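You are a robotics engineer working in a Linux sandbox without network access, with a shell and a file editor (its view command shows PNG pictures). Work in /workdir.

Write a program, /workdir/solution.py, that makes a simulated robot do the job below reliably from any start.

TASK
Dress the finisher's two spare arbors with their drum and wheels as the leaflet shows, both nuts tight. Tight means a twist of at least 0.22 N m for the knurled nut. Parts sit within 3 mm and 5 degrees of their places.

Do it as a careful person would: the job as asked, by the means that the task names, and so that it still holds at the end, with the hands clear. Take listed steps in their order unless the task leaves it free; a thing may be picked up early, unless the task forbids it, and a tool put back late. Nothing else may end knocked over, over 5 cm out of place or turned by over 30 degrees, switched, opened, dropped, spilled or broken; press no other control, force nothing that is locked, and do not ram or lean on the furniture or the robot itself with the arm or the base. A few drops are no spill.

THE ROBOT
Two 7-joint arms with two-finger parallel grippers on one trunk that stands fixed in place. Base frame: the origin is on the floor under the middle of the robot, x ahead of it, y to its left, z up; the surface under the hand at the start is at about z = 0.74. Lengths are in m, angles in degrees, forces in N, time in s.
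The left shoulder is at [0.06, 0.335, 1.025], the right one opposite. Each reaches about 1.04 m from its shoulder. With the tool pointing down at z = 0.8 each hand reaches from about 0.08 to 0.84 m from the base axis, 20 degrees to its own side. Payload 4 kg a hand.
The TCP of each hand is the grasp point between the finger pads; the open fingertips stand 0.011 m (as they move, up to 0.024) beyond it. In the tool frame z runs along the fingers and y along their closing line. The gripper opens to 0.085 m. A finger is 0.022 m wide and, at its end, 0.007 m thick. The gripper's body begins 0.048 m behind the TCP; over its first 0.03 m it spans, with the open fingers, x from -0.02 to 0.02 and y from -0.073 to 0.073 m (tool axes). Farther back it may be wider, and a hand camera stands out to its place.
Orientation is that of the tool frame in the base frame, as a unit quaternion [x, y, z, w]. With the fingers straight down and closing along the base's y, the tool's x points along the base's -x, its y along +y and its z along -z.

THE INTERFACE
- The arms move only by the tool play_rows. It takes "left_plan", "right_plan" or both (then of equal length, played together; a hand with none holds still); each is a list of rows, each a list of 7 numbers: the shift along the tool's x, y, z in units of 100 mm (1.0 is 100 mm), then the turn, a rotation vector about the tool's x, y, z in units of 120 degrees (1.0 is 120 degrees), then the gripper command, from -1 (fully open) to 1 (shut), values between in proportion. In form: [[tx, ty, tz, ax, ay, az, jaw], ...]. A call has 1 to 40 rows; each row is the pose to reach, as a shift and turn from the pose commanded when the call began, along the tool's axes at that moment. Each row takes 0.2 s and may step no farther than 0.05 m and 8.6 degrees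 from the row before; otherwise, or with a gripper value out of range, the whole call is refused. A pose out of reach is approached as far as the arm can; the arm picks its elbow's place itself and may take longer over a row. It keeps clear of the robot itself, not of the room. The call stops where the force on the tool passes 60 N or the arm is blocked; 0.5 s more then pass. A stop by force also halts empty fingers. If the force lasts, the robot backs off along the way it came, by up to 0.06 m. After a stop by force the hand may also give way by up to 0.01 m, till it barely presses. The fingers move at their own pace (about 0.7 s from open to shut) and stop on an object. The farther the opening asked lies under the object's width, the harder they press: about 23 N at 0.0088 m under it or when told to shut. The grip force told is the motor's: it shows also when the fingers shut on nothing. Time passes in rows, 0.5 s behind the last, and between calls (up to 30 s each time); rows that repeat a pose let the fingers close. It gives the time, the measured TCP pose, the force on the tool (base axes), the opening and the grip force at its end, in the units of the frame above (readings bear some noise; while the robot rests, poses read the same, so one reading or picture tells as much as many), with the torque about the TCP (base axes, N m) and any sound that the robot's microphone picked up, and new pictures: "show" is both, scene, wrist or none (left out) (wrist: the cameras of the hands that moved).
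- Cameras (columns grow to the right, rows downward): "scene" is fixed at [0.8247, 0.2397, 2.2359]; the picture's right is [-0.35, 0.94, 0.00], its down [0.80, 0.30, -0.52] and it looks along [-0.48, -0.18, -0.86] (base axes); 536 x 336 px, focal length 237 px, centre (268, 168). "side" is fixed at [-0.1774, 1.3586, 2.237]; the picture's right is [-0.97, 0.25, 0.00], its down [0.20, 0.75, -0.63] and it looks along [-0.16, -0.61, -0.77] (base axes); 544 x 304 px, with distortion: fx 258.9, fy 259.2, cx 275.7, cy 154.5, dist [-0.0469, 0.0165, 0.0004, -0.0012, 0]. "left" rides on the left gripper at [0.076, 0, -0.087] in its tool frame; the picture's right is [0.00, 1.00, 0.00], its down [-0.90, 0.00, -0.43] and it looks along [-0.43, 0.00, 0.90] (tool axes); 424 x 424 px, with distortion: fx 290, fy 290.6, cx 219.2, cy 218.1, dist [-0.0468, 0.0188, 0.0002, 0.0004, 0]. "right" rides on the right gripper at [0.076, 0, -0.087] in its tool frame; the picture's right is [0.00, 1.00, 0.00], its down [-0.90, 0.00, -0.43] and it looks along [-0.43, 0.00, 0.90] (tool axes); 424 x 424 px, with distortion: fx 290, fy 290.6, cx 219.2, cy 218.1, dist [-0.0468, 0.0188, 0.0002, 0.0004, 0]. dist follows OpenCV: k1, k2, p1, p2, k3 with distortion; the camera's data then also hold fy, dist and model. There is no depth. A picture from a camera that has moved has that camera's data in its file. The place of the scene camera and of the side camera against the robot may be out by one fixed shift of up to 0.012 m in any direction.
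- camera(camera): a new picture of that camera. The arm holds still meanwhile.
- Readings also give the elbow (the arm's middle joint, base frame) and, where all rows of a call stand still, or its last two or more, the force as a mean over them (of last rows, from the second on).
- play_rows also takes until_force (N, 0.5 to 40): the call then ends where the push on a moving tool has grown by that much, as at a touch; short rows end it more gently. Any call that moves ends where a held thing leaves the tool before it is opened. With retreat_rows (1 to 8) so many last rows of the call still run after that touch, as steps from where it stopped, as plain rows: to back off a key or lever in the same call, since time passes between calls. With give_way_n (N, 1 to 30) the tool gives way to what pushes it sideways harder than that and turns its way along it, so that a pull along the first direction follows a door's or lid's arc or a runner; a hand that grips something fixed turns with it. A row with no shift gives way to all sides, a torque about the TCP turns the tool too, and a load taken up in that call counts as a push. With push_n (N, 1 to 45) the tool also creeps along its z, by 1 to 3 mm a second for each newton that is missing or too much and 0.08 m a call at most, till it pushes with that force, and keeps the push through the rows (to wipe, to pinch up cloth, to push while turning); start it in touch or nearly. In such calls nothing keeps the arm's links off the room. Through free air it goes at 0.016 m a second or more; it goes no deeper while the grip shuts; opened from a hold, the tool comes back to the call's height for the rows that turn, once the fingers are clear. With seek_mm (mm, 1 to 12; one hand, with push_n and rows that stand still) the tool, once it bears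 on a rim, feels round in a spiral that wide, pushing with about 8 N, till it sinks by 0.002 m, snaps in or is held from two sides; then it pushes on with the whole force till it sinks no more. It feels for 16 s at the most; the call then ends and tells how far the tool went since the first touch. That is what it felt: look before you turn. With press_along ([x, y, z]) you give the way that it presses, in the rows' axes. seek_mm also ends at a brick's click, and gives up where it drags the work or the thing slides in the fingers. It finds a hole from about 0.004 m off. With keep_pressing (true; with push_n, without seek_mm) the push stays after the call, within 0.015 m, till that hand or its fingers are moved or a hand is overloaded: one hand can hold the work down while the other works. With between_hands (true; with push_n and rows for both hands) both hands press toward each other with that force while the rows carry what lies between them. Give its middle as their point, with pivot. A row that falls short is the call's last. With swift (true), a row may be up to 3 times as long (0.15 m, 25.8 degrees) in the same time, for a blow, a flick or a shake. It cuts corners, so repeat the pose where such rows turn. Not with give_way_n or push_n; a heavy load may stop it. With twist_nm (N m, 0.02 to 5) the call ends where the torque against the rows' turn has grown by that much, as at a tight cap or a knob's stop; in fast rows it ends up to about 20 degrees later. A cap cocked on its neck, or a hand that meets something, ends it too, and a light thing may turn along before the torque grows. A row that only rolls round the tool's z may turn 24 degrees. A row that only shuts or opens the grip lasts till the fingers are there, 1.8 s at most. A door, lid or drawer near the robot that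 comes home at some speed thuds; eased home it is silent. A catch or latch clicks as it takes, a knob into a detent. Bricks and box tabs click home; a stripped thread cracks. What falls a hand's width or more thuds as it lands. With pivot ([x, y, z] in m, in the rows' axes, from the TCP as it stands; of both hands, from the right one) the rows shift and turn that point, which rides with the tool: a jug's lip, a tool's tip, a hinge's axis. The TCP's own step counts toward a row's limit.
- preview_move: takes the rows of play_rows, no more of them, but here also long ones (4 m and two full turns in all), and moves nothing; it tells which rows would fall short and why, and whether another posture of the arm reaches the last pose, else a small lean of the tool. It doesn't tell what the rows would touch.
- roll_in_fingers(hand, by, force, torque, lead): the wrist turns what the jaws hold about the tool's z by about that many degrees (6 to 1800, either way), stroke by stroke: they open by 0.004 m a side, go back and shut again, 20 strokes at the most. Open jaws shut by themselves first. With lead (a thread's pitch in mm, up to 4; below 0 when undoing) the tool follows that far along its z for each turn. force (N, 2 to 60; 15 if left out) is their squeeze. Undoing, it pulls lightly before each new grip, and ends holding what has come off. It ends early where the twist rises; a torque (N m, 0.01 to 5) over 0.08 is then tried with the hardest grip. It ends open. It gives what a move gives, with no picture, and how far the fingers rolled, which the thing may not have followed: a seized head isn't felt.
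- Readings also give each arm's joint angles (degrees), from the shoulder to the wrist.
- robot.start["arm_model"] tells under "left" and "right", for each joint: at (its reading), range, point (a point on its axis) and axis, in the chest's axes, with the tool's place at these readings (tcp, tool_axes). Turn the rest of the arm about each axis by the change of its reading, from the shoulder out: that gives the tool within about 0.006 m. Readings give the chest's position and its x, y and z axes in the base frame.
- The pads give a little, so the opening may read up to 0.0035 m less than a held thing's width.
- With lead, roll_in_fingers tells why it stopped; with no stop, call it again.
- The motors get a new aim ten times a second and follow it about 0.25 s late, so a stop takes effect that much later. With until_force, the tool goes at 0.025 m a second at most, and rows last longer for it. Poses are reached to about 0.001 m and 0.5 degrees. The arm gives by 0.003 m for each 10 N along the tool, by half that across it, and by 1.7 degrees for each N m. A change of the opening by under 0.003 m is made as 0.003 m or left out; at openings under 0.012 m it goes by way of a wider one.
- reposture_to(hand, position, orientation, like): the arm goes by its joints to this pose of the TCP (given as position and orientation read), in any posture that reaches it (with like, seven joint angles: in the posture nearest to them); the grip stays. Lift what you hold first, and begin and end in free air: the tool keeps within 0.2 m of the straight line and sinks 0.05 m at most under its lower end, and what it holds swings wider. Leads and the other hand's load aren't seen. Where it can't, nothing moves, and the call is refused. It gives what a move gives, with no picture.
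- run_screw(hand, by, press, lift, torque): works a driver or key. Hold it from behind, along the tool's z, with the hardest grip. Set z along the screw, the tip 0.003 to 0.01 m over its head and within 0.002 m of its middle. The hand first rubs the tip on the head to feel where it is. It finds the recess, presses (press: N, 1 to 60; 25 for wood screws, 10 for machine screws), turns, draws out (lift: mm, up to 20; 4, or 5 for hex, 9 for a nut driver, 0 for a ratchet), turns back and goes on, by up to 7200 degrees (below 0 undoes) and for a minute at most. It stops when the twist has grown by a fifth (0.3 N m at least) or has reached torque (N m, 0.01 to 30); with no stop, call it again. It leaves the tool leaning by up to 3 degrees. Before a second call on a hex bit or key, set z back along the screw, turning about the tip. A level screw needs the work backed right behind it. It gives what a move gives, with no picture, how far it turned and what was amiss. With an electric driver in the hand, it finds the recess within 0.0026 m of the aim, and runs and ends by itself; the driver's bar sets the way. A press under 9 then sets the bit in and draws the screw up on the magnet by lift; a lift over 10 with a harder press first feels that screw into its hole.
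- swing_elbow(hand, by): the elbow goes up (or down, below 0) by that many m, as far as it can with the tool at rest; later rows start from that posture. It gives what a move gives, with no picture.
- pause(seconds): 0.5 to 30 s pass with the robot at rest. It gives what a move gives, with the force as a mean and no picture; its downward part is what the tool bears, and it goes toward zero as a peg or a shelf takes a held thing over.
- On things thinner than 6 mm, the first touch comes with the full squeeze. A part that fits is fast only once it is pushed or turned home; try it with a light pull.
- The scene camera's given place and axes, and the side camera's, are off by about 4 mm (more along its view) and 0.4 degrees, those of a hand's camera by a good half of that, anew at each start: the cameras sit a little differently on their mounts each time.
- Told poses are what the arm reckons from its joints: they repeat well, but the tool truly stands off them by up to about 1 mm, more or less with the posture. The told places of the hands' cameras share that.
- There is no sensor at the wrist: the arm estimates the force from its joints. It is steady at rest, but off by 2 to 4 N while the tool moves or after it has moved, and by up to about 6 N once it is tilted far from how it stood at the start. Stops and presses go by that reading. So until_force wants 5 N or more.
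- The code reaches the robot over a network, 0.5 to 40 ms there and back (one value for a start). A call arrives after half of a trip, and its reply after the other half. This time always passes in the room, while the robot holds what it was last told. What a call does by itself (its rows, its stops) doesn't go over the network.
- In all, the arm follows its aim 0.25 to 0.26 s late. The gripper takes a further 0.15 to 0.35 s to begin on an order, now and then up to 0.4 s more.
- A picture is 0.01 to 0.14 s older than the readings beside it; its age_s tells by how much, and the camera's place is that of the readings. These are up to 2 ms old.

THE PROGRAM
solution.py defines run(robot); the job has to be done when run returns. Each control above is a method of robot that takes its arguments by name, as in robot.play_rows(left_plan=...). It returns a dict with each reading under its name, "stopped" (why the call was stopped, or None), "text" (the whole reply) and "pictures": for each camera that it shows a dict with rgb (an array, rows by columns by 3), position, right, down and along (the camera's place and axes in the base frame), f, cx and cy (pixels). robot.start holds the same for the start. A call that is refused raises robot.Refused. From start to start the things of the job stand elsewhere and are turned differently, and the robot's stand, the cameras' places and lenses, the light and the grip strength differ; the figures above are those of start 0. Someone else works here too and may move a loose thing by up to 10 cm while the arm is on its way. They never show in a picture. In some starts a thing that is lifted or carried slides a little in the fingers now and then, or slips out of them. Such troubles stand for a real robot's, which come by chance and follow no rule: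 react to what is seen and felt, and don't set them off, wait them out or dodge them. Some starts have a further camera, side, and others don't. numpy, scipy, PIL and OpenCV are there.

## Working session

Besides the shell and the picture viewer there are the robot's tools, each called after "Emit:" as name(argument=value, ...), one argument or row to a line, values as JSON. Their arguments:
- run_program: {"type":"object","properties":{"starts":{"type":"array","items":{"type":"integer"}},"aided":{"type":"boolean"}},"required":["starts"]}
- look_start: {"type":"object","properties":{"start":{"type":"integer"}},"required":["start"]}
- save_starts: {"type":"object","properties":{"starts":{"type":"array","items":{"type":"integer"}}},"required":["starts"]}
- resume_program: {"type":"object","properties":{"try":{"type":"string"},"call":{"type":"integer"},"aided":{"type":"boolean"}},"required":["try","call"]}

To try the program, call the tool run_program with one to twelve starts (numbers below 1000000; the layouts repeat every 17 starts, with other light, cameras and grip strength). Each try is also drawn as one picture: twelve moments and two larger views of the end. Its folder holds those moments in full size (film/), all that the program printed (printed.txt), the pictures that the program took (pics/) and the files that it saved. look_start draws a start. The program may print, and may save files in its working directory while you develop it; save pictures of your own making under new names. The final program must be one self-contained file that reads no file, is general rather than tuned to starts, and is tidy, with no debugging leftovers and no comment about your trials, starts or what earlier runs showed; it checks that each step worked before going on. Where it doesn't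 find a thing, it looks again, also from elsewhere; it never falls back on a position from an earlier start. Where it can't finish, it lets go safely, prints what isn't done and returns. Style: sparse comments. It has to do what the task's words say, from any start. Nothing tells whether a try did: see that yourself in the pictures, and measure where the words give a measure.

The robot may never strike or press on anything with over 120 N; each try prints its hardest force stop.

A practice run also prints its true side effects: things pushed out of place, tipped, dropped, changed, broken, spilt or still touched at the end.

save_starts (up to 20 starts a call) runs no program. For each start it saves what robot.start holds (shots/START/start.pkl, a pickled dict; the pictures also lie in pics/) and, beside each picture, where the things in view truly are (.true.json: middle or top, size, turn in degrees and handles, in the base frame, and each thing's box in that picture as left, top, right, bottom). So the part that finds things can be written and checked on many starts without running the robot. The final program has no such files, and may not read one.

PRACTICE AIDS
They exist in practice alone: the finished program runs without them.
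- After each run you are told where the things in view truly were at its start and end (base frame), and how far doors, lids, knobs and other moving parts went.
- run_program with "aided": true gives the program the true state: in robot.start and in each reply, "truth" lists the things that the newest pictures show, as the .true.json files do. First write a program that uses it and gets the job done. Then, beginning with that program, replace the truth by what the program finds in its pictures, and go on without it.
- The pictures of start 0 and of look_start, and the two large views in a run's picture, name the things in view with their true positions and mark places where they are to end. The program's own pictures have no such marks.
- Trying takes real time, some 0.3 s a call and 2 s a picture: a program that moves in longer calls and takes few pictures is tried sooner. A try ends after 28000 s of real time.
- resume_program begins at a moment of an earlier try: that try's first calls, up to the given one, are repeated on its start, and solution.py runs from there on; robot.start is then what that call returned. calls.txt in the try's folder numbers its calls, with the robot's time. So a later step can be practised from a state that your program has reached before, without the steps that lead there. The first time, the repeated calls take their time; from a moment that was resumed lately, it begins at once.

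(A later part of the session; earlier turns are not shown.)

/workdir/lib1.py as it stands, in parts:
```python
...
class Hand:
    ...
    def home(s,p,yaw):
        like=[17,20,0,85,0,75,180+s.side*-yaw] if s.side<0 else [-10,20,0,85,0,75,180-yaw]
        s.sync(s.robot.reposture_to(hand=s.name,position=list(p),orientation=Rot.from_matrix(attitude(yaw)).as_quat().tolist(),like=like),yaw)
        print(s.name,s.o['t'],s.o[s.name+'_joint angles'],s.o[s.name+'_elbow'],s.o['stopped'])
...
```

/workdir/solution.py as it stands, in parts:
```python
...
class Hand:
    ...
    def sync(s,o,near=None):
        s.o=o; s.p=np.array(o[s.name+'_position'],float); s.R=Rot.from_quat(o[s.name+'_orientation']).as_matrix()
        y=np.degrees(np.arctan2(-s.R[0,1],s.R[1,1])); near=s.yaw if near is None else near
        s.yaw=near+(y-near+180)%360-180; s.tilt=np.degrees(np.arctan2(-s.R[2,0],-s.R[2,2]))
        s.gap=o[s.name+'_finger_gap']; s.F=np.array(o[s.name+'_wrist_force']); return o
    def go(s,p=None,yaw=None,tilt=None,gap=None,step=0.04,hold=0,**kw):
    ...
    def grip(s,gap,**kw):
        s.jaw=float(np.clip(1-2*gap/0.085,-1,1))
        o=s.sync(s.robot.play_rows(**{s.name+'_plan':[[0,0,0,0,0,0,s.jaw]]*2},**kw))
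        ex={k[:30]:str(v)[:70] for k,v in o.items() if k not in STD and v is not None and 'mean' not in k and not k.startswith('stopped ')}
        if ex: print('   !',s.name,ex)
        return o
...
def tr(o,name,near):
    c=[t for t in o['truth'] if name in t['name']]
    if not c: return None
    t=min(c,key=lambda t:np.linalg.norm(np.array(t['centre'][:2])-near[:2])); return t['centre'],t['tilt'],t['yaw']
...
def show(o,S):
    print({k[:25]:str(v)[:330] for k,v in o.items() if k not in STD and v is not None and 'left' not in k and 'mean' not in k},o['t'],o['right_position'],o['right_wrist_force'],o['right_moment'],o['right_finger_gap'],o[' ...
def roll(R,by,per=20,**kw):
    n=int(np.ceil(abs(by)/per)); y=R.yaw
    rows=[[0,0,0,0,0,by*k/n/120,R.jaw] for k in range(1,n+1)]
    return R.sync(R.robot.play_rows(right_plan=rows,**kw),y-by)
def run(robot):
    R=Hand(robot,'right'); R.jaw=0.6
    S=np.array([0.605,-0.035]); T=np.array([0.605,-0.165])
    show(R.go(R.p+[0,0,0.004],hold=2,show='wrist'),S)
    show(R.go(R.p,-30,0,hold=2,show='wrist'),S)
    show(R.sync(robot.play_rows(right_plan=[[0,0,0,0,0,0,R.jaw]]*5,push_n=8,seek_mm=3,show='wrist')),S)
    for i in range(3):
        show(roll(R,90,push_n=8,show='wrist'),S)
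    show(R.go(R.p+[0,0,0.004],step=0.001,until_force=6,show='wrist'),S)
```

Emit:
resume_program(
  try="runs/007_start0",
  call=198,
  aided=true,
)

```text
start 0: the program ran to its end; ended at 328 s after 7 calls; force stops 0; side effects: arbor nut1 is still touched; picture: runs/008_start0/film.png
truly, at the start (base frame, m): steel flange middle [0.683, 0.035, 0.76], turned -89.0 degrees; rubber drum middle [0.449, -0.065, 0.765], turned -149.0 degrees; sanding sleeve middle [0.461, 0.137, 0.765], turned -77.0 degrees; steel flange middle [0.685, -0.055, 0.76], turned -89.0 degrees; steel flange middle [0.686, -0.145, 0.76], turned -89.0 degrees; brush wheel middle [0.475, -0.335, 0.757], turned 150.0 degrees; brass spacer middle [0.591, 0.101, 0.747], turned -165.0 degrees; felt wheel middle [0.693, -0.413, 0.756], turned 162.0 degrees; steel flange middle [0.687, -0.235, 0.76], turned -89.0 degrees; knurled nut middle [0.64, 0.251, 0.747], turned -89.0 degrees; knurled nut middle [0.839, 0.063, 0.747], turned 129.0 degrees; flange board middle [0.685, -0.1, 0.748], turned -89.0 degrees; heel block middle [0.61, 0.32, 0.763], turned -90.0 degrees
truly, at the end (base frame, m): steel flange middle [0.605, -0.034, 0.78], turned -90.0 degrees; sanding sleeve middle [0.605, -0.034, 0.809], turned -78.0 degrees; steel flange middle [0.605, -0.034, 0.838], turned -89.0 degrees; steel flange middle [0.605, -0.165, 0.868], turned -89.0 degrees; brush wheel middle [0.605, -0.166, 0.801], turned 157.0 degrees; felt wheel middle [0.605, -0.165, 0.848], turned 157.0 degrees; knurled nut middle [0.535, -0.001, 0.747], turned -87.0 degrees; knurled nut middle [0.605, -0.034, 0.858], turned -7.0 degrees; flange board middle [0.685, -0.1, 0.748], turned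 -89.0 degrees; heel block middle [0.61, 0.32, 0.763], turned -90.0 degrees; leaflet middle [0.94, -0.204, 0.873], turned -93.0 degrees; brass keeper middle [0.75, 0.31, 0.759], turned -90.0 degrees; thumb nut middle [0.715, 0.36, 0.753], turned -90.0 degrees; toe link middle [0.75, 0.41, 0.759], turned -90.0 degrees
{} 307.0 [0.6045, -0.0356, 0.8875] [1.2, -3.2, -1.2] [0.51, 0.06, 0.06] 0.0316 13.0 ([0.606, -0.035, 0.869], 0, 143.0)
{} 311.1 [0.604, -0.0356, 0.8879] [0.5, -3.1, 0.9] [0.34, 0.02, 0.09] 0.0316 119.5 ([0.603, -0.035, 0.87], 0, -97.0)
{'stopped': 'stopped in row 5 (right hand): it sank and bears again, or is held from two sides; the commanded pose is now the measured one', 'the right tool went since': '[0.0024, 0.0008, -0.0061]', 'stopped in row 5 (right h': 'it sank and bears again, or is held from two sides; the commanded pose is now the measured one'} 317.5 [0.6066, -0.0346, 0.8777] [-0.1, -3.0, -0.1] [0.36, -0.12, 0.09] 0.0316 119.6 ([0.605, -0.034, 0.859], 0, -97.0)
{} 320.4 [0.6043, -0.0352, 0.8771] [-5.0, -5.7, 8.7] [0.38, 0.21, 0.05] 0.0312 38.6 ([0.605, -0.034, 0.859], 0, 173.0)
{} 323.3 [0.6041, -0.0332, 0.8763] [-5.5, -2.0, 9.0] [0.03, 0.21, 0.13] 0.0312 -43.0 ([0.605, -0.034, 0.859], 0, 83.0)
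{} 326.2 [0.6059, -0.0326, 0.8758] [-1.3, -1.4, 7.5] [0.33, 0.17, 0.17] 0.0312 -125.8 ([0.605, -0.034, 0.858], 0, -7.0)
{} 327.7 [0.6059, -0.0326, 0.8758] [0.2, -0.6, 1.8] [0.39, 0.11, 0.16] 0.0312 -125.9 ([0.605, -0.034, 0.858], 0, -7.0)
```

```bash
cd /workdir; tail -3 runs/008_start0/calls.txt; python3 - <<'E'
s=open('solution.py').read()
s=s[:s.index('def run(')]+'''def run(robot):
    R=Hand(robot,'right'); R.jaw=0.6; R.yaw=-300; R.sync(robot.start)
    S=np.array([0.605,-0.035]); T=np.array([0.605,-0.165])
    R.grip(0.044); show(R.go([0.605,-0.034,0.877],-150,0,hold=2,show='wrist'),S)
    for i in range(6):
        o=R.sync(robot.roll_in_fingers(hand='right',by=1800,lead=1.5,torque=0.35)); show(o,S)
        o2=robot.camera(camera='right'); print(tr(o2,'nut',S))
        if o['stopped'] and 'torque' in o['stopped']: break
    print(o['text'])
'''
open('solution.py','w').write(s)
E
```

```text
203 323.3 s play_rows
204 326.2 s play_rows
205 327.7 s play_rows
```

Emit:
resume_program(
  try="runs/008_start0",
  call=205,
  aided=true,
)

```text
start 0: the program ran to its end; ended at 500 s after 8 calls; force stops 0; side effects: none; picture: runs/009_start0/film.png
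truly, at the start (base frame, m): steel flange middle [0.683, 0.035, 0.76], turned -89.0 degrees; rubber drum middle [0.449, -0.065, 0.765], turned -149.0 degrees; sanding sleeve middle [0.461, 0.137, 0.765], turned -77.0 degrees; steel flange middle [0.685, -0.055, 0.76], turned -89.0 degrees; steel flange middle [0.686, -0.145, 0.76], turned -89.0 degrees; brush wheel middle [0.475, -0.335, 0.757], turned 150.0 degrees; brass spacer middle [0.591, 0.101, 0.747], turned -165.0 degrees; felt wheel middle [0.693, -0.413, 0.756], turned 162.0 degrees; steel flange middle [0.687, -0.235, 0.76], turned -89.0 degrees; knurled nut middle [0.64, 0.251, 0.747], turned -89.0 degrees; knurled nut middle [0.839, 0.063, 0.747], turned 129.0 degrees; flange board middle [0.685, -0.1, 0.748], turned -89.0 degrees; heel block middle [0.61, 0.32, 0.763], turned -90.0 degrees
truly, at the end (base frame, m): steel flange middle [0.605, -0.034, 0.78], turned -90.0 degrees; sanding sleeve middle [0.605, -0.034, 0.809], turned -78.0 degrees; steel flange middle [0.605, -0.034, 0.838], turned -89.0 degrees; steel flange middle [0.605, -0.165, 0.868], turned -89.0 degrees; brush wheel middle [0.605, -0.166, 0.801], turned 157.0 degrees; felt wheel middle [0.605, -0.165, 0.848], turned 157.0 degrees; knurled nut middle [0.605, -0.034, 0.849], turned -110.0 degrees; flange board middle [0.685, -0.1, 0.748], turned -89.0 degrees; heel block middle [0.61, 0.32, 0.763], turned -90.0 degrees; leaflet middle [0.94, -0.204, 0.873], turned -93.0 degrees; brass keeper middle [0.75, 0.31, 0.759], turned -90.0 degrees; thumb nut middle [0.715, 0.36, 0.753], turned -90.0 degrees; toe link middle [0.75, 0.41, 0.759], turned -90.0 degrees
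{} 334.0 [0.6053, -0.0337, 0.8773] [-0.5, -4.0, -0.5] [0.47, -0.16, 0.11] 0.044 9.4 ([0.605, -0.034, 0.858], 0, -7.0)
{'fingers rolled': '900.0', 'strokes': '6'} 398.9 [0.605, -0.0338, 0.8731] [-0.4, -2.2, -0.7] [0.29, -0.05, 0.02] 0.0508 -161.2 ([0.605, -0.034, 0.854], 0, -172.0)
([0.605, -0.034, 0.854], 0, -172.0)
{'fingers rolled': '720.0', 'strokes': '5'} 459.3 [0.605, -0.0335, 0.8703] [-1.1, -2.5, 0.4] [0.31, -0.17, 0.09] 0.048 -162.2 ([0.605, -0.034, 0.85], 0, -173.0)
([0.605, -0.034, 0.85], 0, -173.0)
{'stopped': 'the twist at the wrist rose to the torque asked for', 'fingers rolled': '310.0', 'strokes': '4'} 500.2 [0.6044, -0.034, 0.8691] [1.6, -2.4, -1.2] [0.27, 0.28, 0.05] 0.048 -67.8 ([0.605, -0.034, 0.849], 0, -110.0)
([0.605, -0.034, 0.849], 0, -110.0)
t: 500.2
left_position: [0.4198, 0.3494, 1.0504]
left_orientation: [0.71, -0.705, -0.001, 0.001]
left_wrist_force: [0.2, 0.6, -0.8]
left_mean force: [-0.01, 0.69, -0.43]
left_moment: [-0.18, 0.15, -0.05]
left_finger_gap: 0.05
left_finger_force: 0.1
left_joint angles: [-14.2, 8.4, -12.8, 96.8, 1.9, 75.1, 90.8]
left_elbow: [0.1171, 0.3498, 1.441]
right_position: [0.6044, -0.034, 0.8691]
right_orientation: [0.926, -0.378, 0.009, -0.006]
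right_wrist_force: [1.6, -2.4, -1.2]
right_mean force: [1.08, -2.33, -1.37]
right_moment: [0.27, 0.28, 0.05]
right_finger_gap: 0.048
right_finger_force: 0.1
right_joint angles: [33.5, 49.9, 10.8, 62.3, -8.5, 67.3, -67.8]
right_elbow: [0.3318, -0.1561, 1.295]
chest position: [-0.0, 0.0001, 1.0248]
chest axes: [[1.0, 0.0, 0.0], [0.0, 1.0, 0.0], [0.0, 0.0, 1.0]]
fingers rolled: 310.0
strokes: 4
stopped: the twist at the wrist rose to the torque asked for
```

```bash
cd /workdir; d=$(ls -d runs/* | tail -1); echo $d; head -c 2000 $d/printed.txt; tail -8 $d/calls.txt
```

```text
runs/009_start0
{} 334.0 [0.6053, -0.0337, 0.8773] [-0.5, -4.0, -0.5] [0.47, -0.16, 0.11] 0.044 9.4 ([0.605, -0.034, 0.858], 0, -7.0)
{'fingers rolled': '900.0', 'strokes': '6'} 398.9 [0.605, -0.0338, 0.8731] [-0.4, -2.2, -0.7] [0.29, -0.05, 0.02] 0.0508 -161.2 ([0.605, -0.034, 0.854], 0, -172.0)
([0.605, -0.034, 0.854], 0, -172.0)
{'fingers rolled': '720.0', 'strokes': '5'} 459.3 [0.605, -0.0335, 0.8703] [-1.1, -2.5, 0.4] [0.31, -0.17, 0.09] 0.048 -162.2 ([0.605, -0.034, 0.85], 0, -173.0)
([0.605, -0.034, 0.85], 0, -173.0)
{'stopped': 'the twist at the wrist rose to the torque asked for', 'fingers rolled': '310.0', 'strokes': '4'} 500.2 [0.6044, -0.034, 0.8691] [1.6, -2.4, -1.2] [0.27, 0.28, 0.05] 0.048 -67.8 ([0.605, -0.034, 0.849], 0, -110.0)
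([0.605, -0.034, 0.849], 0, -110.0)
t: 500.2
left_position: [0.4198, 0.3494, 1.0504]
left_orientation: [0.71, -0.705, -0.001, 0.001]
left_wrist_force: [0.2, 0.6, -0.8]
left_mean force: [-0.01, 0.69, -0.43]
left_moment: [-0.18, 0.15, -0.05]
left_finger_gap: 0.05
left_finger_force: 0.1
left_joint angles: [-14.2, 8.4, -12.8, 96.8, 1.9, 75.1, 90.8]
left_elbow: [0.1171, 0.3498, 1.441]
right_position: [0.6044, -0.034, 0.8691]
right_orientation: [0.926, -0.378, 0.009, -0.006]
right_wrist_force: [1.6, -2.4, -1.2]
right_mean force: [1.08, -2.33, -1.37]
right_moment: [0.27, 0.28, 0.05]
right_finger_gap: 0.048
right_finger_force: 0.1
right_joint angles: [33.5, 49.9, 10.8, 62.3, -8.5, 67.3, -67.8]
right_elbow: [0.3318, -0.1561, 1.295]
chest position: [-0.0, 0.0001, 1.0248]
chest axes: [[1.0, 0.0, 0.0], [0.0, 1.0, 0.0], [0.0, 0.0, 1.0]]
fingers rolled: 310.0
strokes: 4
stopped: the twist at the wrist rose to the torque asked for
206 329.1 s play_rows
207 334.0 s play_rows
208 398.9 s roll_in_fingers
209 398.9 s camera
210 459.3 s roll_in_fingers
211 459.3 s camera
212 500.2 s roll_in_fingers
213 500.3 s camera
```

```bash
cd /workdir
python3 - <<'E'
s=open('solution.py').read()
s=s[:s.index('def run(')]+'''def run(robot):
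    R=Hand(robot,'right'); R.yaw=-220; R.sync(robot.start); R.jaw=-0.1
    S=np.array([0.605,-0.035]); T=np.array([0.605,-0.165])
    R.go([0.605,-0.034,0.869],-150,0,hold=2)
    def sh(o): print(o['stopped'] and o['stopped'][:60],o.get('heard'),round(R.yaw,1),o['right_moment'],o['right_wrist_force'],o['right_finger_gap'],o['right_finger_force'],tr(o,'nut',S)[2] if tr(o,'nut',S) else '')
    sh(R.grip(0.0,show='wrist'))
    for i in range(6): sh(roll(R,-10,per=4,show='wrist'))
    for i in range(16): sh(roll(R,8,per=4,show='wrist'))
    R.grip(0.048); R.go([0.605,-0.034,0.869],-150,0,hold=2); sh(R.grip(0.0,show='wrist'))
    sh(roll(R,60,per=2,twist_nm=0.3,show='wrist'))
    sh(roll(R,60,per=2,twist_nm=0.3,show='wrist'))
'''
open('solution.py','w').write(s)
E
```

```text
(no output)
```

Emit:
resume_program(
  try="runs/009_start0",
  call=213,
  aided=true,
)

```text
start 0: the program ran to its end; ended at 535 s after 29 calls; force stops 0; side effects: arbor nut1 is still touched; picture: runs/010_start0/film.png
truly, at the start (base frame, m): steel flange middle [0.683, 0.035, 0.76], turned -89.0 degrees; rubber drum middle [0.449, -0.065, 0.765], turned -149.0 degrees; sanding sleeve middle [0.461, 0.137, 0.765], turned -77.0 degrees; steel flange middle [0.685, -0.055, 0.76], turned -89.0 degrees; steel flange middle [0.686, -0.145, 0.76], turned -89.0 degrees; brush wheel middle [0.475, -0.335, 0.757], turned 150.0 degrees; brass spacer middle [0.591, 0.101, 0.747], turned -165.0 degrees; felt wheel middle [0.693, -0.413, 0.756], turned 162.0 degrees; steel flange middle [0.687, -0.235, 0.76], turned -89.0 degrees; knurled nut middle [0.64, 0.251, 0.747], turned -89.0 degrees; knurled nut middle [0.839, 0.063, 0.747], turned 129.0 degrees; flange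 board middle [0.685, -0.1, 0.748], turned -89.0 degrees; heel block middle [0.61, 0.32, 0.763], turned -90.0 degrees
truly, at the end (base frame, m): steel flange middle [0.605, -0.034, 0.78], turned -90.0 degrees; sanding sleeve middle [0.605, -0.034, 0.809], turned -78.0 degrees; steel flange middle [0.605, -0.034, 0.838], turned -90.0 degrees; steel flange middle [0.605, -0.165, 0.868], turned -89.0 degrees; brush wheel middle [0.605, -0.166, 0.801], turned 157.0 degrees; felt wheel middle [0.605, -0.165, 0.848], turned 157.0 degrees; knurled nut middle [0.535, -0.001, 0.747], turned -87.0 degrees; knurled nut middle [0.605, -0.034, 0.849], turned -113.0 degrees; flange board middle [0.685, -0.1, 0.748], turned -89.0 degrees; heel block middle [0.61, 0.32, 0.763], turned -90.0 degrees; leaflet middle [0.94, -0.204, 0.873], turned -93.0 degrees; brass keeper middle [0.75, 0.31, 0.759], turned -90.0 degrees; thumb nut middle [0.715, 0.36, 0.753], turned -90.0 degrees; toe link middle [0.75, 0.41, 0.759], turned -90.0 degrees
None None -149.8 [0.4, -0.08, -0.15] [-0.2, -3.0, 1.0] 0.0336 22.2 -110.0
None None -139.8 [0.27, -0.31, 0.07] [1.2, -1.5, -1.5] 0.0328 22.6 -110.0
None None -130.7 [0.24, 0.31, -0.4] [1.4, -2.1, 0.1] 0.0316 22.7 -109.0
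None None -120.3 [0.14, -0.19, -0.18] [-2.7, -2.7, 0.1] 0.0316 23.4 -99.0
None None -110.0 [0.35, 0.05, 0.02] [1.1, -2.6, 0.4] 0.0316 23.3 -88.0
None None -100.1 [0.31, -0.05, 0.13] [-0.5, -1.5, 0.5] 0.0316 22.7 -78.0
None None -90.0 [0.37, -0.11, -0.01] [0.1, -2.6, 0.1] 0.0316 23.4 -68.0
None None -98.0 [0.28, 0.25, 0.05] [1.2, -2.6, -0.3] 0.0316 23.0 -76.0
None None -105.9 [0.14, 0.17, 0.03] [1.2, -1.3, 0.7] 0.0316 22.6 -84.0
None None -113.8 [0.69, 0.37, 0.02] [2.7, -4.6, -0.6] 0.0316 22.9 -92.0
None None -121.6 [0.14, 0.12, 0.18] [0.5, -1.8, -1.0] 0.0316 22.6 -100.0
None None -129.3 [0.28, -0.06, 0.27] [0.9, -2.8, -1.9] 0.0312 22.9 -107.0
None None -137.1 [0.17, 0.16, 0.5] [1.8, -1.2, -1.4] 0.032 22.9 -112.0
None None -145.6 [0.18, 0.01, 0.42] [2.0, -1.0, 1.3] 0.0332 22.9 -112.0
None None -153.3 [0.35, 0.05, 0.35] [-1.3, -3.2, -0.4] 0.034 22.3 -112.0
None None -161.7 [0.36, 0.37, 0.16] [1.6, -3.3, 0.9] 0.034 22.8 -112.0
None None -169.9 [0.33, 0.14, 0.01] [0.6, -3.2, -1.0] 0.0332 22.2 -112.0
None None -178.2 [0.24, 0.05, -0.02] [1.3, -3.0, 0.6] 0.0316 23.1 -112.0
None None -185.2 [0.28, 0.07, 0.53] [1.1, -2.9, -0.9] 0.0324 22.6 -112.0
None None -193.6 [0.32, 0.08, 0.36] [2.2, -2.3, -1.7] 0.0336 22.7 -112.0
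None None -201.7 [0.21, -0.04, 0.19] [1.4, -1.9, -0.2] 0.034 22.6 -112.0
None None -209.8 [0.39, 0.05, 0.2] [1.2, -3.0, -0.3] 0.0336 23.1 -113.0
None None -217.9 [0.52, 0.01, -0.03] [1.4, -3.8, 1.7] 0.0328 22.2 -113.0
None None -150.0 [0.33, -0.17, 0.21] [-0.7, -0.9, -0.2] 0.0336 23.2 -112.0
stopped in row 3 (right hand): the torque grew by the amount None -152.1 [0.44, 0.15, -0.07] [0.4, -2.0, 0.5] 0.0336 22.7 -113.0
stopped in row 3 (right hand): the torque grew by the amount None -154.1 [0.48, 0.29, -0.05] [1.9, -2.9, 0.4] 0.034 22.4 -113.0
```

```bash
cd /workdir
cat lib1.py > solution.py; cat >> solution.py <<'E'
import pickle
def run(robot):
    L=Hand(robot,'left'); R=Hand(robot,'right'); rec=[]
    def keep(o,tag): rec.append((tag,o['pictures'],o['truth'],{k:o[k] for k in o if k.startswith(('left_','right_'))}))
    L.home([0.42,0.34,1.04],150); R.home([0.42,-0.34,1.04],-150)
    for x,y in ((0.66,0.24),(0.42,0.24)): keep(L.go([x,y,1.04],180,-25,hold=1,show='wrist'),'survey')
    L.go([0.35,0.45,1.1],150,0)
    for x,y in ((0.42,-0.34),(0.66,-0.34),(0.66,-0.05),(0.42,-0.05)): keep(R.go([x,y,1.04],-180,-25,hold=1,show='wrist'),'survey')
    hb=[t for r in rec for t in r[2] if t['name']=='heel block'][0]['centre']
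    for dy,zt,yaws in ((-0.065,0.889,(-30,-110,-190,-270)),(0.065,0.859,(-270,-190,-110,-30))):
        for yaw in yaws:
            keep(R.go([hb[0]-0.005,hb[1]-0.42+dy,0.93 if dy<0 else 0.92],yaw,0,hold=2,show='wrist'),'arbor')
    print(R.o['right_joint angles'],R.o['right_elbow'])
    if abs(hb[0]-0.61)<0.001 and abs(hb[1]-0.32)<0.001:
        R.go([0.5,-0.14,1.05],-90,0)
        L.go([0.5,0.12,1.1],270,45)
        for yaw in (-90,-180,-270):
            R.go(yaw=yaw,gap=0.05 if yaw==-270 else 0.085,hold=3); keep(L.go([0.5,0.12,1.1],270,45,show='wrist'),'hand')
    pickle.dump(rec,open('rec.pkl','wb'))
    print(' '*1900)
E
```

```text
(no output)
```

Emit:
run_program(
  starts=[17,18,19,20,21,22,23,24,25],
  aided=true,
)

```text
start 17: the program ran to its end; ended at 70 s after 25 calls; force stops 0; side effects: none; picture: runs/011_start17/film.png
truly, at the start (base frame, m): steel flange middle [0.683, 0.034, 0.76], turned -89.0 degrees; rubber drum middle [0.449, -0.066, 0.765], turned -149.0 degrees; sanding sleeve middle [0.462, 0.137, 0.765], turned -77.0 degrees; steel flange middle [0.685, -0.056, 0.76], turned -89.0 degrees; steel flange middle [0.686, -0.146, 0.76], turned -89.0 degrees; brush wheel middle [0.475, -0.335, 0.757], turned 150.0 degrees; brass spacer middle [0.591, 0.101, 0.747], turned -165.0 degrees; felt wheel middle [0.693, -0.414, 0.756], turned 162.0 degrees; steel flange middle [0.687, -0.236, 0.76], turned -89.0 degrees; knurled nut middle [0.641, 0.251, 0.747], turned -89.0 degrees; knurled nut middle [0.839, 0.063, 0.747], turned 129.0 degrees; flange board middle [0.685, -0.101, 0.748], turned -89.0 degrees; heel block middle [0.61, 0.32, 0.763], turned -90.0 degrees
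truly, at the end (base frame, m): steel flange middle [0.683, 0.034, 0.76], turned -89.0 degrees; rubber drum middle [0.449, -0.066, 0.765], turned -149.0 degrees; sanding sleeve middle [0.462, 0.137, 0.765], turned -77.0 degrees; steel flange middle [0.685, -0.056, 0.76], turned -89.0 degrees; steel flange middle [0.686, -0.146, 0.76], turned -89.0 degrees; brush wheel middle [0.475, -0.335, 0.757], turned 150.0 degrees; brass spacer middle [0.591, 0.101, 0.747], turned -165.0 degrees; felt wheel middle [0.693, -0.414, 0.756], turned 162.0 degrees; steel flange middle [0.687, -0.236, 0.76], turned -89.0 degrees; knurled nut middle [0.641, 0.251, 0.747], turned -89.0 degrees; knurled nut middle [0.839, 0.063, 0.747], turned 129.0 degrees; flange board middle [0.685, -0.101, 0.748], turned -89.0 degrees; heel block middle [0.61, 0.32, 0.763], turned -90.0 degrees
left 6.2 [-14.9, 9.0, -15.3, 98.2, 2.4, 73.3, 29.3] [0.1212, 0.3519, 1.4409] None
right 12.4 [0.6, 8.0, 2.5, 99.0, -0.1, 73.0, 31.8] [0.1188, -0.335, 1.4409] None
[17.0, 51.4, -29.0, 54.8, 23.0, 78.5, 109.0] [0.375, -0.2409, 1.2901]

start 18: the program ran to its end; ended at 57 s after 17 calls; force stops 0; side effects: none; picture: runs/011_start18/film.png
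truly, at the start (base frame, m): steel flange middle [0.655, 0.129, 0.76], turned -81.0 degrees; rubber drum middle [0.428, 0.186, 0.765], turned 145.0 degrees; sanding sleeve middle [0.455, 0.047, 0.765], turned -56.0 degrees; steel flange middle [0.669, 0.04, 0.76], turned -81.0 degrees; steel flange middle [0.683, -0.049, 0.76], turned -81.0 degrees; brush wheel middle [0.404, -0.176, 0.757], turned 146.0 degrees; brass spacer middle [0.502, 0.272, 0.747], turned -112.0 degrees; felt wheel middle [0.646, -0.337, 0.756], turned -11.0 degrees; steel flange middle [0.697, -0.138, 0.76], turned -81.0 degrees; knurled nut middle [0.781, 0.261, 0.747], turned -87.0 degrees; knurled nut middle [0.701, 0.287, 0.747], turned -92.0 degrees; heel block middle [0.56, 0.42, 0.763], turned -90.0 degrees; brass keeper middle [0.7, 0.41, 0.759], turned -90.0 degrees; thumb nut middle [0.665, 0.46, 0.753], turned -90.0 degrees; flange board middle [0.676, -0.005, 0.748], turned -81.0 degrees; toe link middle [0.7, 0.51, 0.759], turned -90.0 degrees
truly, at the end (base frame, m): steel flange middle [0.655, 0.129, 0.76], turned -81.0 degrees; rubber drum middle [0.428, 0.186, 0.765], turned 145.0 degrees; sanding sleeve middle [0.455, 0.047, 0.765], turned -56.0 degrees; steel flange middle [0.669, 0.04, 0.76], turned -81.0 degrees; steel flange middle [0.683, -0.049, 0.76], turned -81.0 degrees; brush wheel middle [0.404, -0.176, 0.757], turned 146.0 degrees; brass spacer middle [0.502, 0.272, 0.747], turned -112.0 degrees; felt wheel middle [0.646, -0.337, 0.756], turned -11.0 degrees; steel flange middle [0.697, -0.138, 0.76], turned -81.0 degrees; knurled nut middle [0.781, 0.261, 0.747], turned -87.0 degrees; knurled nut middle [0.701, 0.287, 0.747], turned -92.0 degrees;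 flange board middle [0.676, -0.005, 0.748], turned -81.0 degrees; leaflet middle [0.884, -0.005, 0.873], turned -90.0 degrees; heel block middle [0.56, 0.42, 0.763], turned -90.0 degrees; brass keeper middle [0.7, 0.41, 0.759], turned -90.0 degrees; thumb nut middle [0.665, 0.46, 0.753], turned -90.0 degrees
left 10.1 [-10.3, 8.4, -9.7, 98.7, 1.3, 72.8, 30.2] [0.1179, 0.3459, 1.441] None
right 16.1 [3.1, 8.1, 5.8, 98.9, -0.9, 73.1, 33.1] [0.12, -0.3321, 1.4409] None
[29.2, 52.9, -25.7, 50.4, 20.9, 80.2, 101.1] [0.354, -0.1722, 1.281]

start 19: the program ran to its end; ended at 54 s after 17 calls; force stops 0; side effects: none; picture: runs/011_start19/film.png
truly, at the start (base frame, m): steel flange middle [0.776, -0.06, 0.76], turned -95.0 degrees; rubber drum middle [0.512, 0.114, 0.765], turned -76.0 degrees; sanding sleeve middle [0.523, -0.21, 0.765], turned 98.0 degrees; steel flange middle [0.769, -0.15, 0.76], turned -95.0 degrees; steel flange middle [0.761, -0.24, 0.76], turned -95.0 degrees; brush wheel middle [0.451, -0.375, 0.757], turned -2.0 degrees; brass spacer middle [0.665, 0.035, 0.747], turned 82.0 degrees; felt wheel middle [0.675, -0.447, 0.756], turned 75.0 degrees; steel flange middle [0.754, -0.329, 0.76], turned -95.0 degrees; knurled nut middle [0.78, 0.019, 0.747], turned 178.0 degrees; knurled nut middle [0.682, -0.089, 0.747], turned 82.0 degrees; heel block middle [0.61, 0.22, 0.763], turned -90.0 degrees
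truly, at the end (base frame, m): steel flange middle [0.776, -0.06, 0.76], turned -95.0 degrees; rubber drum middle [0.512, 0.114, 0.765], turned -76.0 degrees; sanding sleeve middle [0.523, -0.21, 0.765], turned 98.0 degrees; steel flange middle [0.769, -0.15, 0.76], turned -95.0 degrees; steel flange middle [0.761, -0.24, 0.76], turned -95.0 degrees; brush wheel middle [0.451, -0.375, 0.757], turned -2.0 degrees; brass spacer middle [0.665, 0.035, 0.747], turned 82.0 degrees; felt wheel middle [0.675, -0.447, 0.756], turned 75.0 degrees; steel flange middle [0.754, -0.329, 0.76], turned -95.0 degrees; knurled nut middle [0.78, 0.019, 0.747], turned 178.0 degrees; knurled nut middle [0.682, -0.089, 0.747], turned 82.0 degrees; flange board middle [0.765, -0.195, 0.748], turned -95.0 degrees; leaflet middle [0.933, -0.252, 0.873], turned -91.0 degrees; heel block middle [0.61, 0.22, 0.763], turned -90.0 degrees; brass keeper middle [0.75, 0.21, 0.759], turned -90.0 degrees; thumb nut middle [0.715, 0.26, 0.753], turned -90.0 degrees
left 6.3 [-12.3, 8.8, -12.2, 98.3, 1.8, 73.2, 29.6] [0.121, 0.3491, 1.4411] None
right 12.6 [6.0, 8.2, 9.0, 98.9, -1.4, 73.3, 33.3] [0.1212, -0.329, 1.4411] None
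[3.5, 46.6, -34.0, 67.0, 25.1, 73.2, 113.8] [0.3628, -0.318, 1.3172]

start 20: the program ran to its end; ended at 54 s after 17 calls; force stops 0; side effects: none; picture: runs/011_start20/film.png
truly, at the start (base frame, m): steel flange middle [0.733, 0.067, 0.76], turned -94.0 degrees; rubber drum middle [0.406, 0.31, 0.765], turned 98.0 degrees; sanding sleeve middle [0.525, 0.242, 0.765], turned 11.0 degrees; steel flange middle [0.728, -0.023, 0.76], turned -94.0 degrees; steel flange middle [0.722, -0.113, 0.76], turned -94.0 degrees; brush wheel middle [0.419, -0.027, 0.757], turned 4.0 degrees; brass spacer middle [0.382, 0.226, 0.747], turned -37.0 degrees; felt wheel middle [0.429, -0.174, 0.756], turned -108.0 degrees; steel flange middle [0.716, -0.202, 0.76], turned -94.0 degrees; knurled nut middle [0.619, -0.048, 0.747], turned -65.0 degrees; knurled nut middle [0.624, 0.019, 0.747], turned -153.0 degrees; heel block middle [0.56, 0.42, 0.763], turned -90.0 degrees
truly, at the end (base frame, m): steel flange middle [0.733, 0.067, 0.76], turned -94.0 degrees; rubber drum middle [0.406, 0.31, 0.765], turned 98.0 degrees; sanding sleeve middle [0.525, 0.242, 0.765], turned 11.0 degrees; steel flange middle [0.728, -0.023, 0.76], turned -94.0 degrees; steel flange middle [0.722, -0.113, 0.76], turned -94.0 degrees; brush wheel middle [0.419, -0.027, 0.757], turned 4.0 degrees; brass spacer middle [0.382, 0.226, 0.747], turned -37.0 degrees; felt wheel middle [0.429, -0.174, 0.756], turned -108.0 degrees; steel flange middle [0.716, -0.202, 0.76], turned -94.0 degrees; knurled nut middle [0.619, -0.048, 0.747], turned -65.0 degrees; knurled nut middle [0.624, 0.019, 0.747], turned -153.0 degrees; flange board middle [0.725, -0.068, 0.748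], turned -94.0 degrees; leaflet middle [0.891, 0.015, 0.873], turned -92.0 degrees; heel block middle [0.56, 0.42, 0.763], turned -90.0 degrees; brass keeper middle [0.7, 0.41, 0.759], turned -90.0 degrees; thumb nut middle [0.665, 0.46, 0.753], turned -90.0 degrees
left 7.1 [-11.0, 8.7, -10.7, 98.5, 1.5, 73.2, 30.2] [0.1201, 0.347, 1.441] None
right 13.6 [2.1, 8.0, 4.3, 98.9, -0.4, 73.0, 32.4] [0.1191, -0.3329, 1.4411] None
[29.5, 52.5, -24.3, 50.9, 19.6, 79.5, 101.7] [0.3521, -0.171, 1.2828]

start 21: the program ran to its end; ended at 54 s after 17 calls; force stops 0; side effects: none; picture: runs/011_start21/film.png
truly, at the start (base frame, m): steel flange middle [0.663, 0.099, 0.76], turned -76.0 degrees; rubber drum middle [0.463, 0.309, 0.765], turned -149.0 degrees; sanding sleeve middle [0.58, 0.206, 0.765], turned 86.0 degrees; steel flange middle [0.685, 0.012, 0.76], turned -76.0 degrees; steel flange middle [0.707, -0.076, 0.76], turned -76.0 degrees; brush wheel middle [0.503, -0.242, 0.757], turned 88.0 degrees; brass spacer middle [0.653, 0.278, 0.747], turned -176.0 degrees; felt wheel middle [0.677, -0.348, 0.756], turned -101.0 degrees; steel flange middle [0.729, -0.163, 0.76], turned -76.0 degrees; knurled nut middle [0.459, 0.044, 0.747], turned -156.0 degrees; knurled nut middle [0.74, 0.242, 0.747], turned 127.0 degrees; heel block middle [0.56, 0.37, 0.763], turned -90.0 degrees
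truly, at the end (base frame, m): steel flange middle [0.663, 0.099, 0.76], turned -76.0 degrees; rubber drum middle [0.463, 0.309, 0.765], turned -149.0 degrees; sanding sleeve middle [0.58, 0.206, 0.765], turned 86.0 degrees; steel flange middle [0.685, 0.012, 0.76], turned -76.0 degrees; steel flange middle [0.707, -0.076, 0.76], turned -76.0 degrees; brush wheel middle [0.503, -0.242, 0.757], turned 88.0 degrees; brass spacer middle [0.653, 0.278, 0.747], turned -176.0 degrees; felt wheel middle [0.677, -0.348, 0.756], turned -101.0 degrees; steel flange middle [0.729, -0.163, 0.76], turned -76.0 degrees; knurled nut middle [0.459, 0.044, 0.747], turned -156.0 degrees; knurled nut middle [0.74, 0.242, 0.747], turned 127.0 degrees; flange board middle [0.696, -0.032, 0.748], turned -76.0 degrees; leaflet middle [0.898, -0.025, 0.873], turned -89.0 degrees; heel block middle [0.56, 0.37, 0.763], turned -90.0 degrees; brass keeper middle [0.7, 0.36, 0.759], turned -90.0 degrees; thumb nut middle [0.665, 0.41, 0.753], turned -90.0 degrees
left 7.3 [-12.0, 8.7, -11.7, 98.5, 1.6, 73.0, 30.1] [0.1199, 0.348, 1.441] None
right 13.7 [0.8, 8.2, 3.0, 98.8, -0.5, 73.2, 32.5] [0.12, -0.3349, 1.441] None
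[21.4, 49.7, -31.4, 59.4, 24.0, 76.9, 101.0] [0.3591, -0.219, 1.299]

start 22: the program ran to its end; ended at 54 s after 17 calls; force stops 0; side effects: none; picture: runs/011_start22/film.png
truly, at the start (base frame, m): steel flange middle [0.692, -0.024, 0.76], turned -90.0 degrees; rubber drum middle [0.459, -0.018, 0.765], turned 153.0 degrees; sanding sleeve middle [0.51, 0.09, 0.765], turned 127.0 degrees; steel flange middle [0.692, -0.114, 0.76], turned -90.0 degrees; steel flange middle [0.692, -0.204, 0.76], turned -90.0 degrees; brush wheel middle [0.444, -0.234, 0.757], turned 175.0 degrees; brass spacer middle [0.609, 0.188, 0.747], turned -102.0 degrees; felt wheel middle [0.722, -0.494, 0.756], turned -168.0 degrees; steel flange middle [0.692, -0.294, 0.76], turned -90.0 degrees; knurled nut middle [0.815, 0.107, 0.747], turned -23.0 degrees; knurled nut middle [0.619, -0.124, 0.747], turned 124.0 degrees; heel block middle [0.56, 0.27, 0.763], turned -90.0 degrees; brass keeper middle [0.7, 0.26, 0.759], turned -90.0 degrees; thumb nut middle [0.665, 0.31, 0.753], turned -90.0 degrees; flange board middle [0.692, -0.159, 0.748], turned -90.0 degrees
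truly, at the end (base frame, m): steel flange middle [0.692, -0.024, 0.76], turned -90.0 degrees; rubber drum middle [0.459, -0.018, 0.765], turned 153.0 degrees; sanding sleeve middle [0.51, 0.09, 0.765], turned 127.0 degrees; steel flange middle [0.692, -0.114, 0.76], turned -90.0 degrees; steel flange middle [0.692, -0.204, 0.76], turned -90.0 degrees; brush wheel middle [0.444, -0.234, 0.757], turned 175.0 degrees; brass spacer middle [0.609, 0.188, 0.747], turned -102.0 degrees; felt wheel middle [0.722, -0.494, 0.756], turned -168.0 degrees; steel flange middle [0.692, -0.294, 0.76], turned -90.0 degrees; knurled nut middle [0.815, 0.107, 0.747], turned -23.0 degrees; knurled nut middle [0.619, -0.124, 0.747], turned 124.0 degrees; flange board middle [0.692, -0.159, 0.748], turned -90.0 degrees; leaflet middle [0.866, -0.187, 0.873], turned -87.0 degrees; heel block middle [0.56, 0.27, 0.763], turned -90.0 degrees; brass keeper middle [0.7, 0.26, 0.759], turned -90.0 degrees; thumb nut middle [0.665, 0.31, 0.753], turned -90.0 degrees
left 6.7 [-11.0, 8.6, -10.7, 98.5, 1.7, 73.2, 29.7] [0.12, 0.3469, 1.4409] None
right 12.9 [3.3, 8.0, 5.8, 99.0, -0.8, 73.1, 32.6] [0.12, -0.3321, 1.4408] None
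[7.8, 43.6, -35.6, 73.7, 25.3, 70.2, 105.6] [0.3451, -0.2969, 1.3319]

start 23: the program ran to its end; ended at 54 s after 17 calls; force stops 0; side effects: none; picture: runs/011_start23/film.png
truly, at the start (base frame, m): steel flange middle [0.711, 0.008, 0.76], turned -90.0 degrees; rubber drum middle [0.465, -0.034, 0.765], turned 133.0 degrees; sanding sleeve middle [0.567, 0.078, 0.765], turned 18.0 degrees; steel flange middle [0.711, -0.082, 0.76], turned -90.0 degrees; steel flange middle [0.711, -0.172, 0.76], turned -90.0 degrees; brush wheel middle [0.526, -0.274, 0.757], turned 30.0 degrees; brass spacer middle [0.702, 0.076, 0.747], turned -131.0 degrees; felt wheel middle [0.673, -0.372, 0.756], turned 82.0 degrees; steel flange middle [0.71, -0.262, 0.76], turned -90.0 degrees; knurled nut middle [0.64, -0.028, 0.747], turned 93.0 degrees; knurled nut middle [0.517, 0.173, 0.747], turned -42.0 degrees; heel block middle [0.56, 0.32, 0.763], turned -90.0 degrees; brass keeper middle [0.7, 0.31, 0.759], turned -90.0 degrees; thumb nut middle [0.665, 0.36, 0.753], turned -90.0 degrees
truly, at the end (base frame, m): steel flange middle [0.711, 0.008, 0.76], turned -90.0 degrees; rubber drum middle [0.465, -0.034, 0.765], turned 133.0 degrees; sanding sleeve middle [0.567, 0.078, 0.765], turned 18.0 degrees; steel flange middle [0.711, -0.082, 0.76], turned -90.0 degrees; steel flange middle [0.711, -0.172, 0.76], turned -90.0 degrees; brush wheel middle [0.526, -0.274, 0.757], turned 30.0 degrees; brass spacer middle [0.702, 0.076, 0.747], turned -131.0 degrees; felt wheel middle [0.673, -0.372, 0.756], turned 82.0 degrees; steel flange middle [0.71, -0.262, 0.76], turned -90.0 degrees; knurled nut middle [0.64, -0.028, 0.747], turned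 93.0 degrees; knurled nut middle [0.517, 0.173, 0.747], turned -42.0 degrees; flange board middle [0.711, -0.127, 0.748], turned -90.0 degrees; leaflet middle [0.879, -0.083, 0.873], turned -88.0 degrees; heel block middle [0.56, 0.32, 0.763], turned -90.0 degrees; brass keeper middle [0.7, 0.31, 0.759], turned -90.0 degrees; thumb nut middle [0.665, 0.36, 0.753], turned -90.0 degrees
left 6.7 [-11.8, 8.7, -11.7, 98.3, 1.9, 73.2, 29.8] [0.1201, 0.3479, 1.4408] None
right 13.3 [2.0, 8.1, 4.3, 98.9, -0.6, 73.1, 32.7] [0.12, -0.333, 1.4412] None
[14.1, 46.5, -35.0, 67.4, 25.7, 73.4, 102.3] [0.3549, -0.263, 1.317]

start 24: the program ran to its end; ended at 54 s after 17 calls; force stops 0; side effects: none; picture: runs/011_start24/film.png
truly, at the start (base frame, m): steel flange middle [0.703, 0.085, 0.76], turned -100.0 degrees; rubber drum middle [0.474, -0.153, 0.765], turned 2.0 degrees; sanding sleeve middle [0.407, 0.092, 0.765], turned 160.0 degrees; steel flange middle [0.687, -0.003, 0.76], turned -100.0 degrees; steel flange middle [0.671, -0.092, 0.76], turned -100.0 degrees; brush wheel middle [0.504, -0.389, 0.757], turned -131.0 degrees; brass spacer middle [0.673, 0.159, 0.747], turned -79.0 degrees; felt wheel middle [0.731, -0.379, 0.756], turned 10.0 degrees; steel flange middle [0.655, -0.181, 0.76], turned -100.0 degrees; knurled nut middle [0.812, 0.189, 0.747], turned -67.0 degrees; knurled nut middle [0.572, 0.094, 0.747], turned 116.0 degrees; heel block middle [0.56, 0.32, 0.763], turned -90.0 degrees; thumb nut middle [0.665, 0.36, 0.753], turned -90.0 degrees; brass keeper middle [0.7, 0.31, 0.759], turned -90.0 degrees; toe link middle [0.7, 0.41, 0.759], turned -90.0 degrees; thumb nut middle [0.73, 0.36, 0.753], turned -90.0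 degrees
truly, at the end (base frame, m): steel flange middle [0.703, 0.085, 0.76], turned -100.0 degrees; rubber drum middle [0.474, -0.153, 0.765], turned 2.0 degrees; sanding sleeve middle [0.407, 0.092, 0.765], turned 160.0 degrees; steel flange middle [0.687, -0.003, 0.76], turned -100.0 degrees; steel flange middle [0.671, -0.092, 0.76], turned -100.0 degrees; brush wheel middle [0.504, -0.389, 0.757], turned -131.0 degrees; brass spacer middle [0.673, 0.159, 0.747], turned -79.0 degrees; felt wheel middle [0.731, -0.379, 0.756], turned 10.0 degrees; steel flange middle [0.655, -0.181, 0.76], turned -100.0 degrees; knurled nut middle [0.812, 0.189, 0.747], turned -67.0 degrees; knurled nut middle [0.572, 0.094, 0.747], turned 116.0 degrees; flange board middle [0.679, -0.048, 0.748], turned -100.0 degrees; leaflet middle [0.881, -0.086, 0.873], turned -94.0 degrees; heel block middle [0.56, 0.32, 0.763], turned -90.0 degrees; brass keeper middle [0.7, 0.31, 0.759], turned -90.0 degrees; thumb nut middle [0.665, 0.36, 0.753], turned -90.0 degrees
left 7.0 [-16.1, 9.1, -16.8, 98.1, 2.7, 73.4, 28.9] [0.1209, 0.3528, 1.4411] None
right 13.2 [0.7, 8.2, 3.0, 98.8, -0.5, 73.2, 32.6] [0.12, -0.3351, 1.4408] None
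[13.8, 46.8, -35.4, 67.2, 25.7, 73.5, 102.3] [0.3572, -0.264, 1.3148]

start 25: the program ran to its end; ended at 54 s after 17 calls; force stops 0; side effects: none; picture: runs/011_start25/film.png
truly, at the start (base frame, m): steel flange middle [0.725, 0.041, 0.76], turned -86.0 degrees; rubber drum middle [0.577, 0.17, 0.765], turned -172.0 degrees; sanding sleeve middle [0.489, -0.133, 0.765], turned 9.0 degrees; steel flange middle [0.733, -0.048, 0.76], turned -86.0 degrees; steel flange middle [0.74, -0.138, 0.76], turned -86.0 degrees; brush wheel middle [0.559, -0.322, 0.757], turned 167.0 degrees; brass spacer middle [0.848, 0.002, 0.747], turned -32.0 degrees; felt wheel middle [0.657, -0.475, 0.756], turned -150.0 degrees; steel flange middle [0.747, -0.228, 0.76], turned -86.0 degrees; knurled nut middle [0.51, 0.062, 0.747], turned -103.0 degrees; knurled nut middle [0.679, 0.166, 0.747], turned 22.0 degrees; heel block middle [0.61, 0.27, 0.763], turned -90.0 degrees
truly, at the end (base frame, m): steel flange middle [0.725, 0.041, 0.76], turned -86.0 degrees; rubber drum middle [0.577, 0.17, 0.765], turned -172.0 degrees; sanding sleeve middle [0.489, -0.133, 0.765], turned 9.0 degrees; steel flange middle [0.733, -0.048, 0.76], turned -86.0 degrees; steel flange middle [0.74, -0.138, 0.76], turned -86.0 degrees; brush wheel middle [0.559, -0.322, 0.757], turned 167.0 degrees; brass spacer middle [0.848, 0.002, 0.747], turned -32.0 degrees; felt wheel middle [0.657, -0.475, 0.756], turned -150.0 degrees; steel flange middle [0.747, -0.228, 0.76], turned -86.0 degrees; knurled nut middle [0.51, 0.062, 0.747], turned -103.0 degrees; knurled nut middle [0.679, 0.166, 0.747], turned 22.0 degrees; flange board middle [0.736, -0.093, 0.748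], turned -86.0 degrees; leaflet middle [0.933, -0.252, 0.873], turned -92.0 degrees; heel block middle [0.61, 0.27, 0.763], turned -90.0 degrees; brass keeper middle [0.75, 0.26, 0.759], turned -90.0 degrees; thumb nut middle [0.715, 0.31, 0.753], turned -90.0 degrees
left 6.4 [-11.0, 8.6, -10.7, 98.5, 1.6, 73.1, 30.2] [0.1201, 0.3469, 1.441] None
right 12.9 [1.8, 8.1, 4.3, 98.8, -0.7, 73.3, 32.8] [0.1201, -0.3331, 1.4408] None
[9.7, 49.3, -33.2, 61.0, 25.1, 76.4, 111.0] [0.373, -0.2832, 1.302]
```

```bash
cd /workdir; ls runs; ls runs/*_start17; for d in runs/*_start{17,18,19,20,21,22,23,24,25}; do grep -v '^ *$' $d/printed.txt | cut -c1-160; done
```

```text
002_start0
003_start0
004_start2
005_start0
006_start0
007_start0
008_start0
009_start0
010_start0
011_start17
011_start18
011_start19
011_start20
011_start21
011_start22
011_start23
011_start24
011_start25
calls.txt
film
film.png
pics
printed.txt
rec.pkl
solution.py
left 6.2 [-14.9, 9.0, -15.3, 98.2, 2.4, 73.3, 29.3] [0.1212, 0.3519, 1.4409] None
right 12.4 [0.6, 8.0, 2.5, 99.0, -0.1, 73.0, 31.8] [0.1188, -0.335, 1.4409] None
[17.0, 51.4, -29.0, 54.8, 23.0, 78.5, 109.0] [0.375, -0.2409, 1.2901]
left 10.1 [-10.3, 8.4, -9.7, 98.7, 1.3, 72.8, 30.2] [0.1179, 0.3459, 1.441] None
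right 16.1 [3.1, 8.1, 5.8, 98.9, -0.9, 73.1, 33.1] [0.12, -0.3321, 1.4409] None
[29.2, 52.9, -25.7, 50.4, 20.9, 80.2, 101.1] [0.354, -0.1722, 1.281]
left 6.3 [-12.3, 8.8, -12.2, 98.3, 1.8, 73.2, 29.6] [0.121, 0.3491, 1.4411] None
right 12.6 [6.0, 8.2, 9.0, 98.9, -1.4, 73.3, 33.3] [0.1212, -0.329, 1.4411] None
[3.5, 46.6, -34.0, 67.0, 25.1, 73.2, 113.8] [0.3628, -0.318, 1.3172]
left 7.1 [-11.0, 8.7, -10.7, 98.5, 1.5, 73.2, 30.2] [0.1201, 0.347, 1.441] None
right 13.6 [2.1, 8.0, 4.3, 98.9, -0.4, 73.0, 32.4] [0.1191, -0.3329, 1.4411] None
[29.5, 52.5, -24.3, 50.9, 19.6, 79.5, 101.7] [0.3521, -0.171, 1.2828]
left 7.3 [-12.0, 8.7, -11.7, 98.5, 1.6, 73.0, 30.1] [0.1199, 0.348, 1.441] None
right 13.7 [0.8, 8.2, 3.0, 98.8, -0.5, 73.2, 32.5] [0.12, -0.3349, 1.441] None
[21.4, 49.7, -31.4, 59.4, 24.0, 76.9, 101.0] [0.3591, -0.219, 1.299]
left 6.7 [-11.0, 8.6, -10.7, 98.5, 1.7, 73.2, 29.7] [0.12, 0.3469, 1.4409] None
right 12.9 [3.3, 8.0, 5.8, 99.0, -0.8, 73.1, 32.6] [0.12, -0.3321, 1.4408] None
[7.8, 43.6, -35.6, 73.7, 25.3, 70.2, 105.6] [0.3451, -0.2969, 1.3319]
left 6.7 [-11.8, 8.7, -11.7, 98.3, 1.9, 73.2, 29.8] [0.1201, 0.3479, 1.4408] None
right 13.3 [2.0, 8.1, 4.3, 98.9, -0.6, 73.1, 32.7] [0.12, -0.333, 1.4412] None
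[14.1, 46.5, -35.0, 67.4, 25.7, 73.4, 102.3] [0.3549, -0.263, 1.317]
left 7.0 [-16.1, 9.1, -16.8, 98.1, 2.7, 73.4, 28.9] [0.1209, 0.3528, 1.4411] None
right 13.2 [0.7, 8.2, 3.0, 98.8, -0.5, 73.2, 32.6] [0.12, -0.3351, 1.4408] None
[13.8, 46.8, -35.4, 67.2, 25.7, 73.5, 102.3] [0.3572, -0.264, 1.3148]
left 6.4 [-11.0, 8.6, -10.7, 98.5, 1.6, 73.1, 30.2] [0.1201, 0.3469, 1.441] None
right 12.9 [1.8, 8.1, 4.3, 98.8, -0.7, 73.3, 32.8] [0.1201, -0.3331, 1.4408] None
[9.7, 49.3, -33.2, 61.0, 25.1, 76.4, 111.0] [0.373, -0.2832, 1.302]
```

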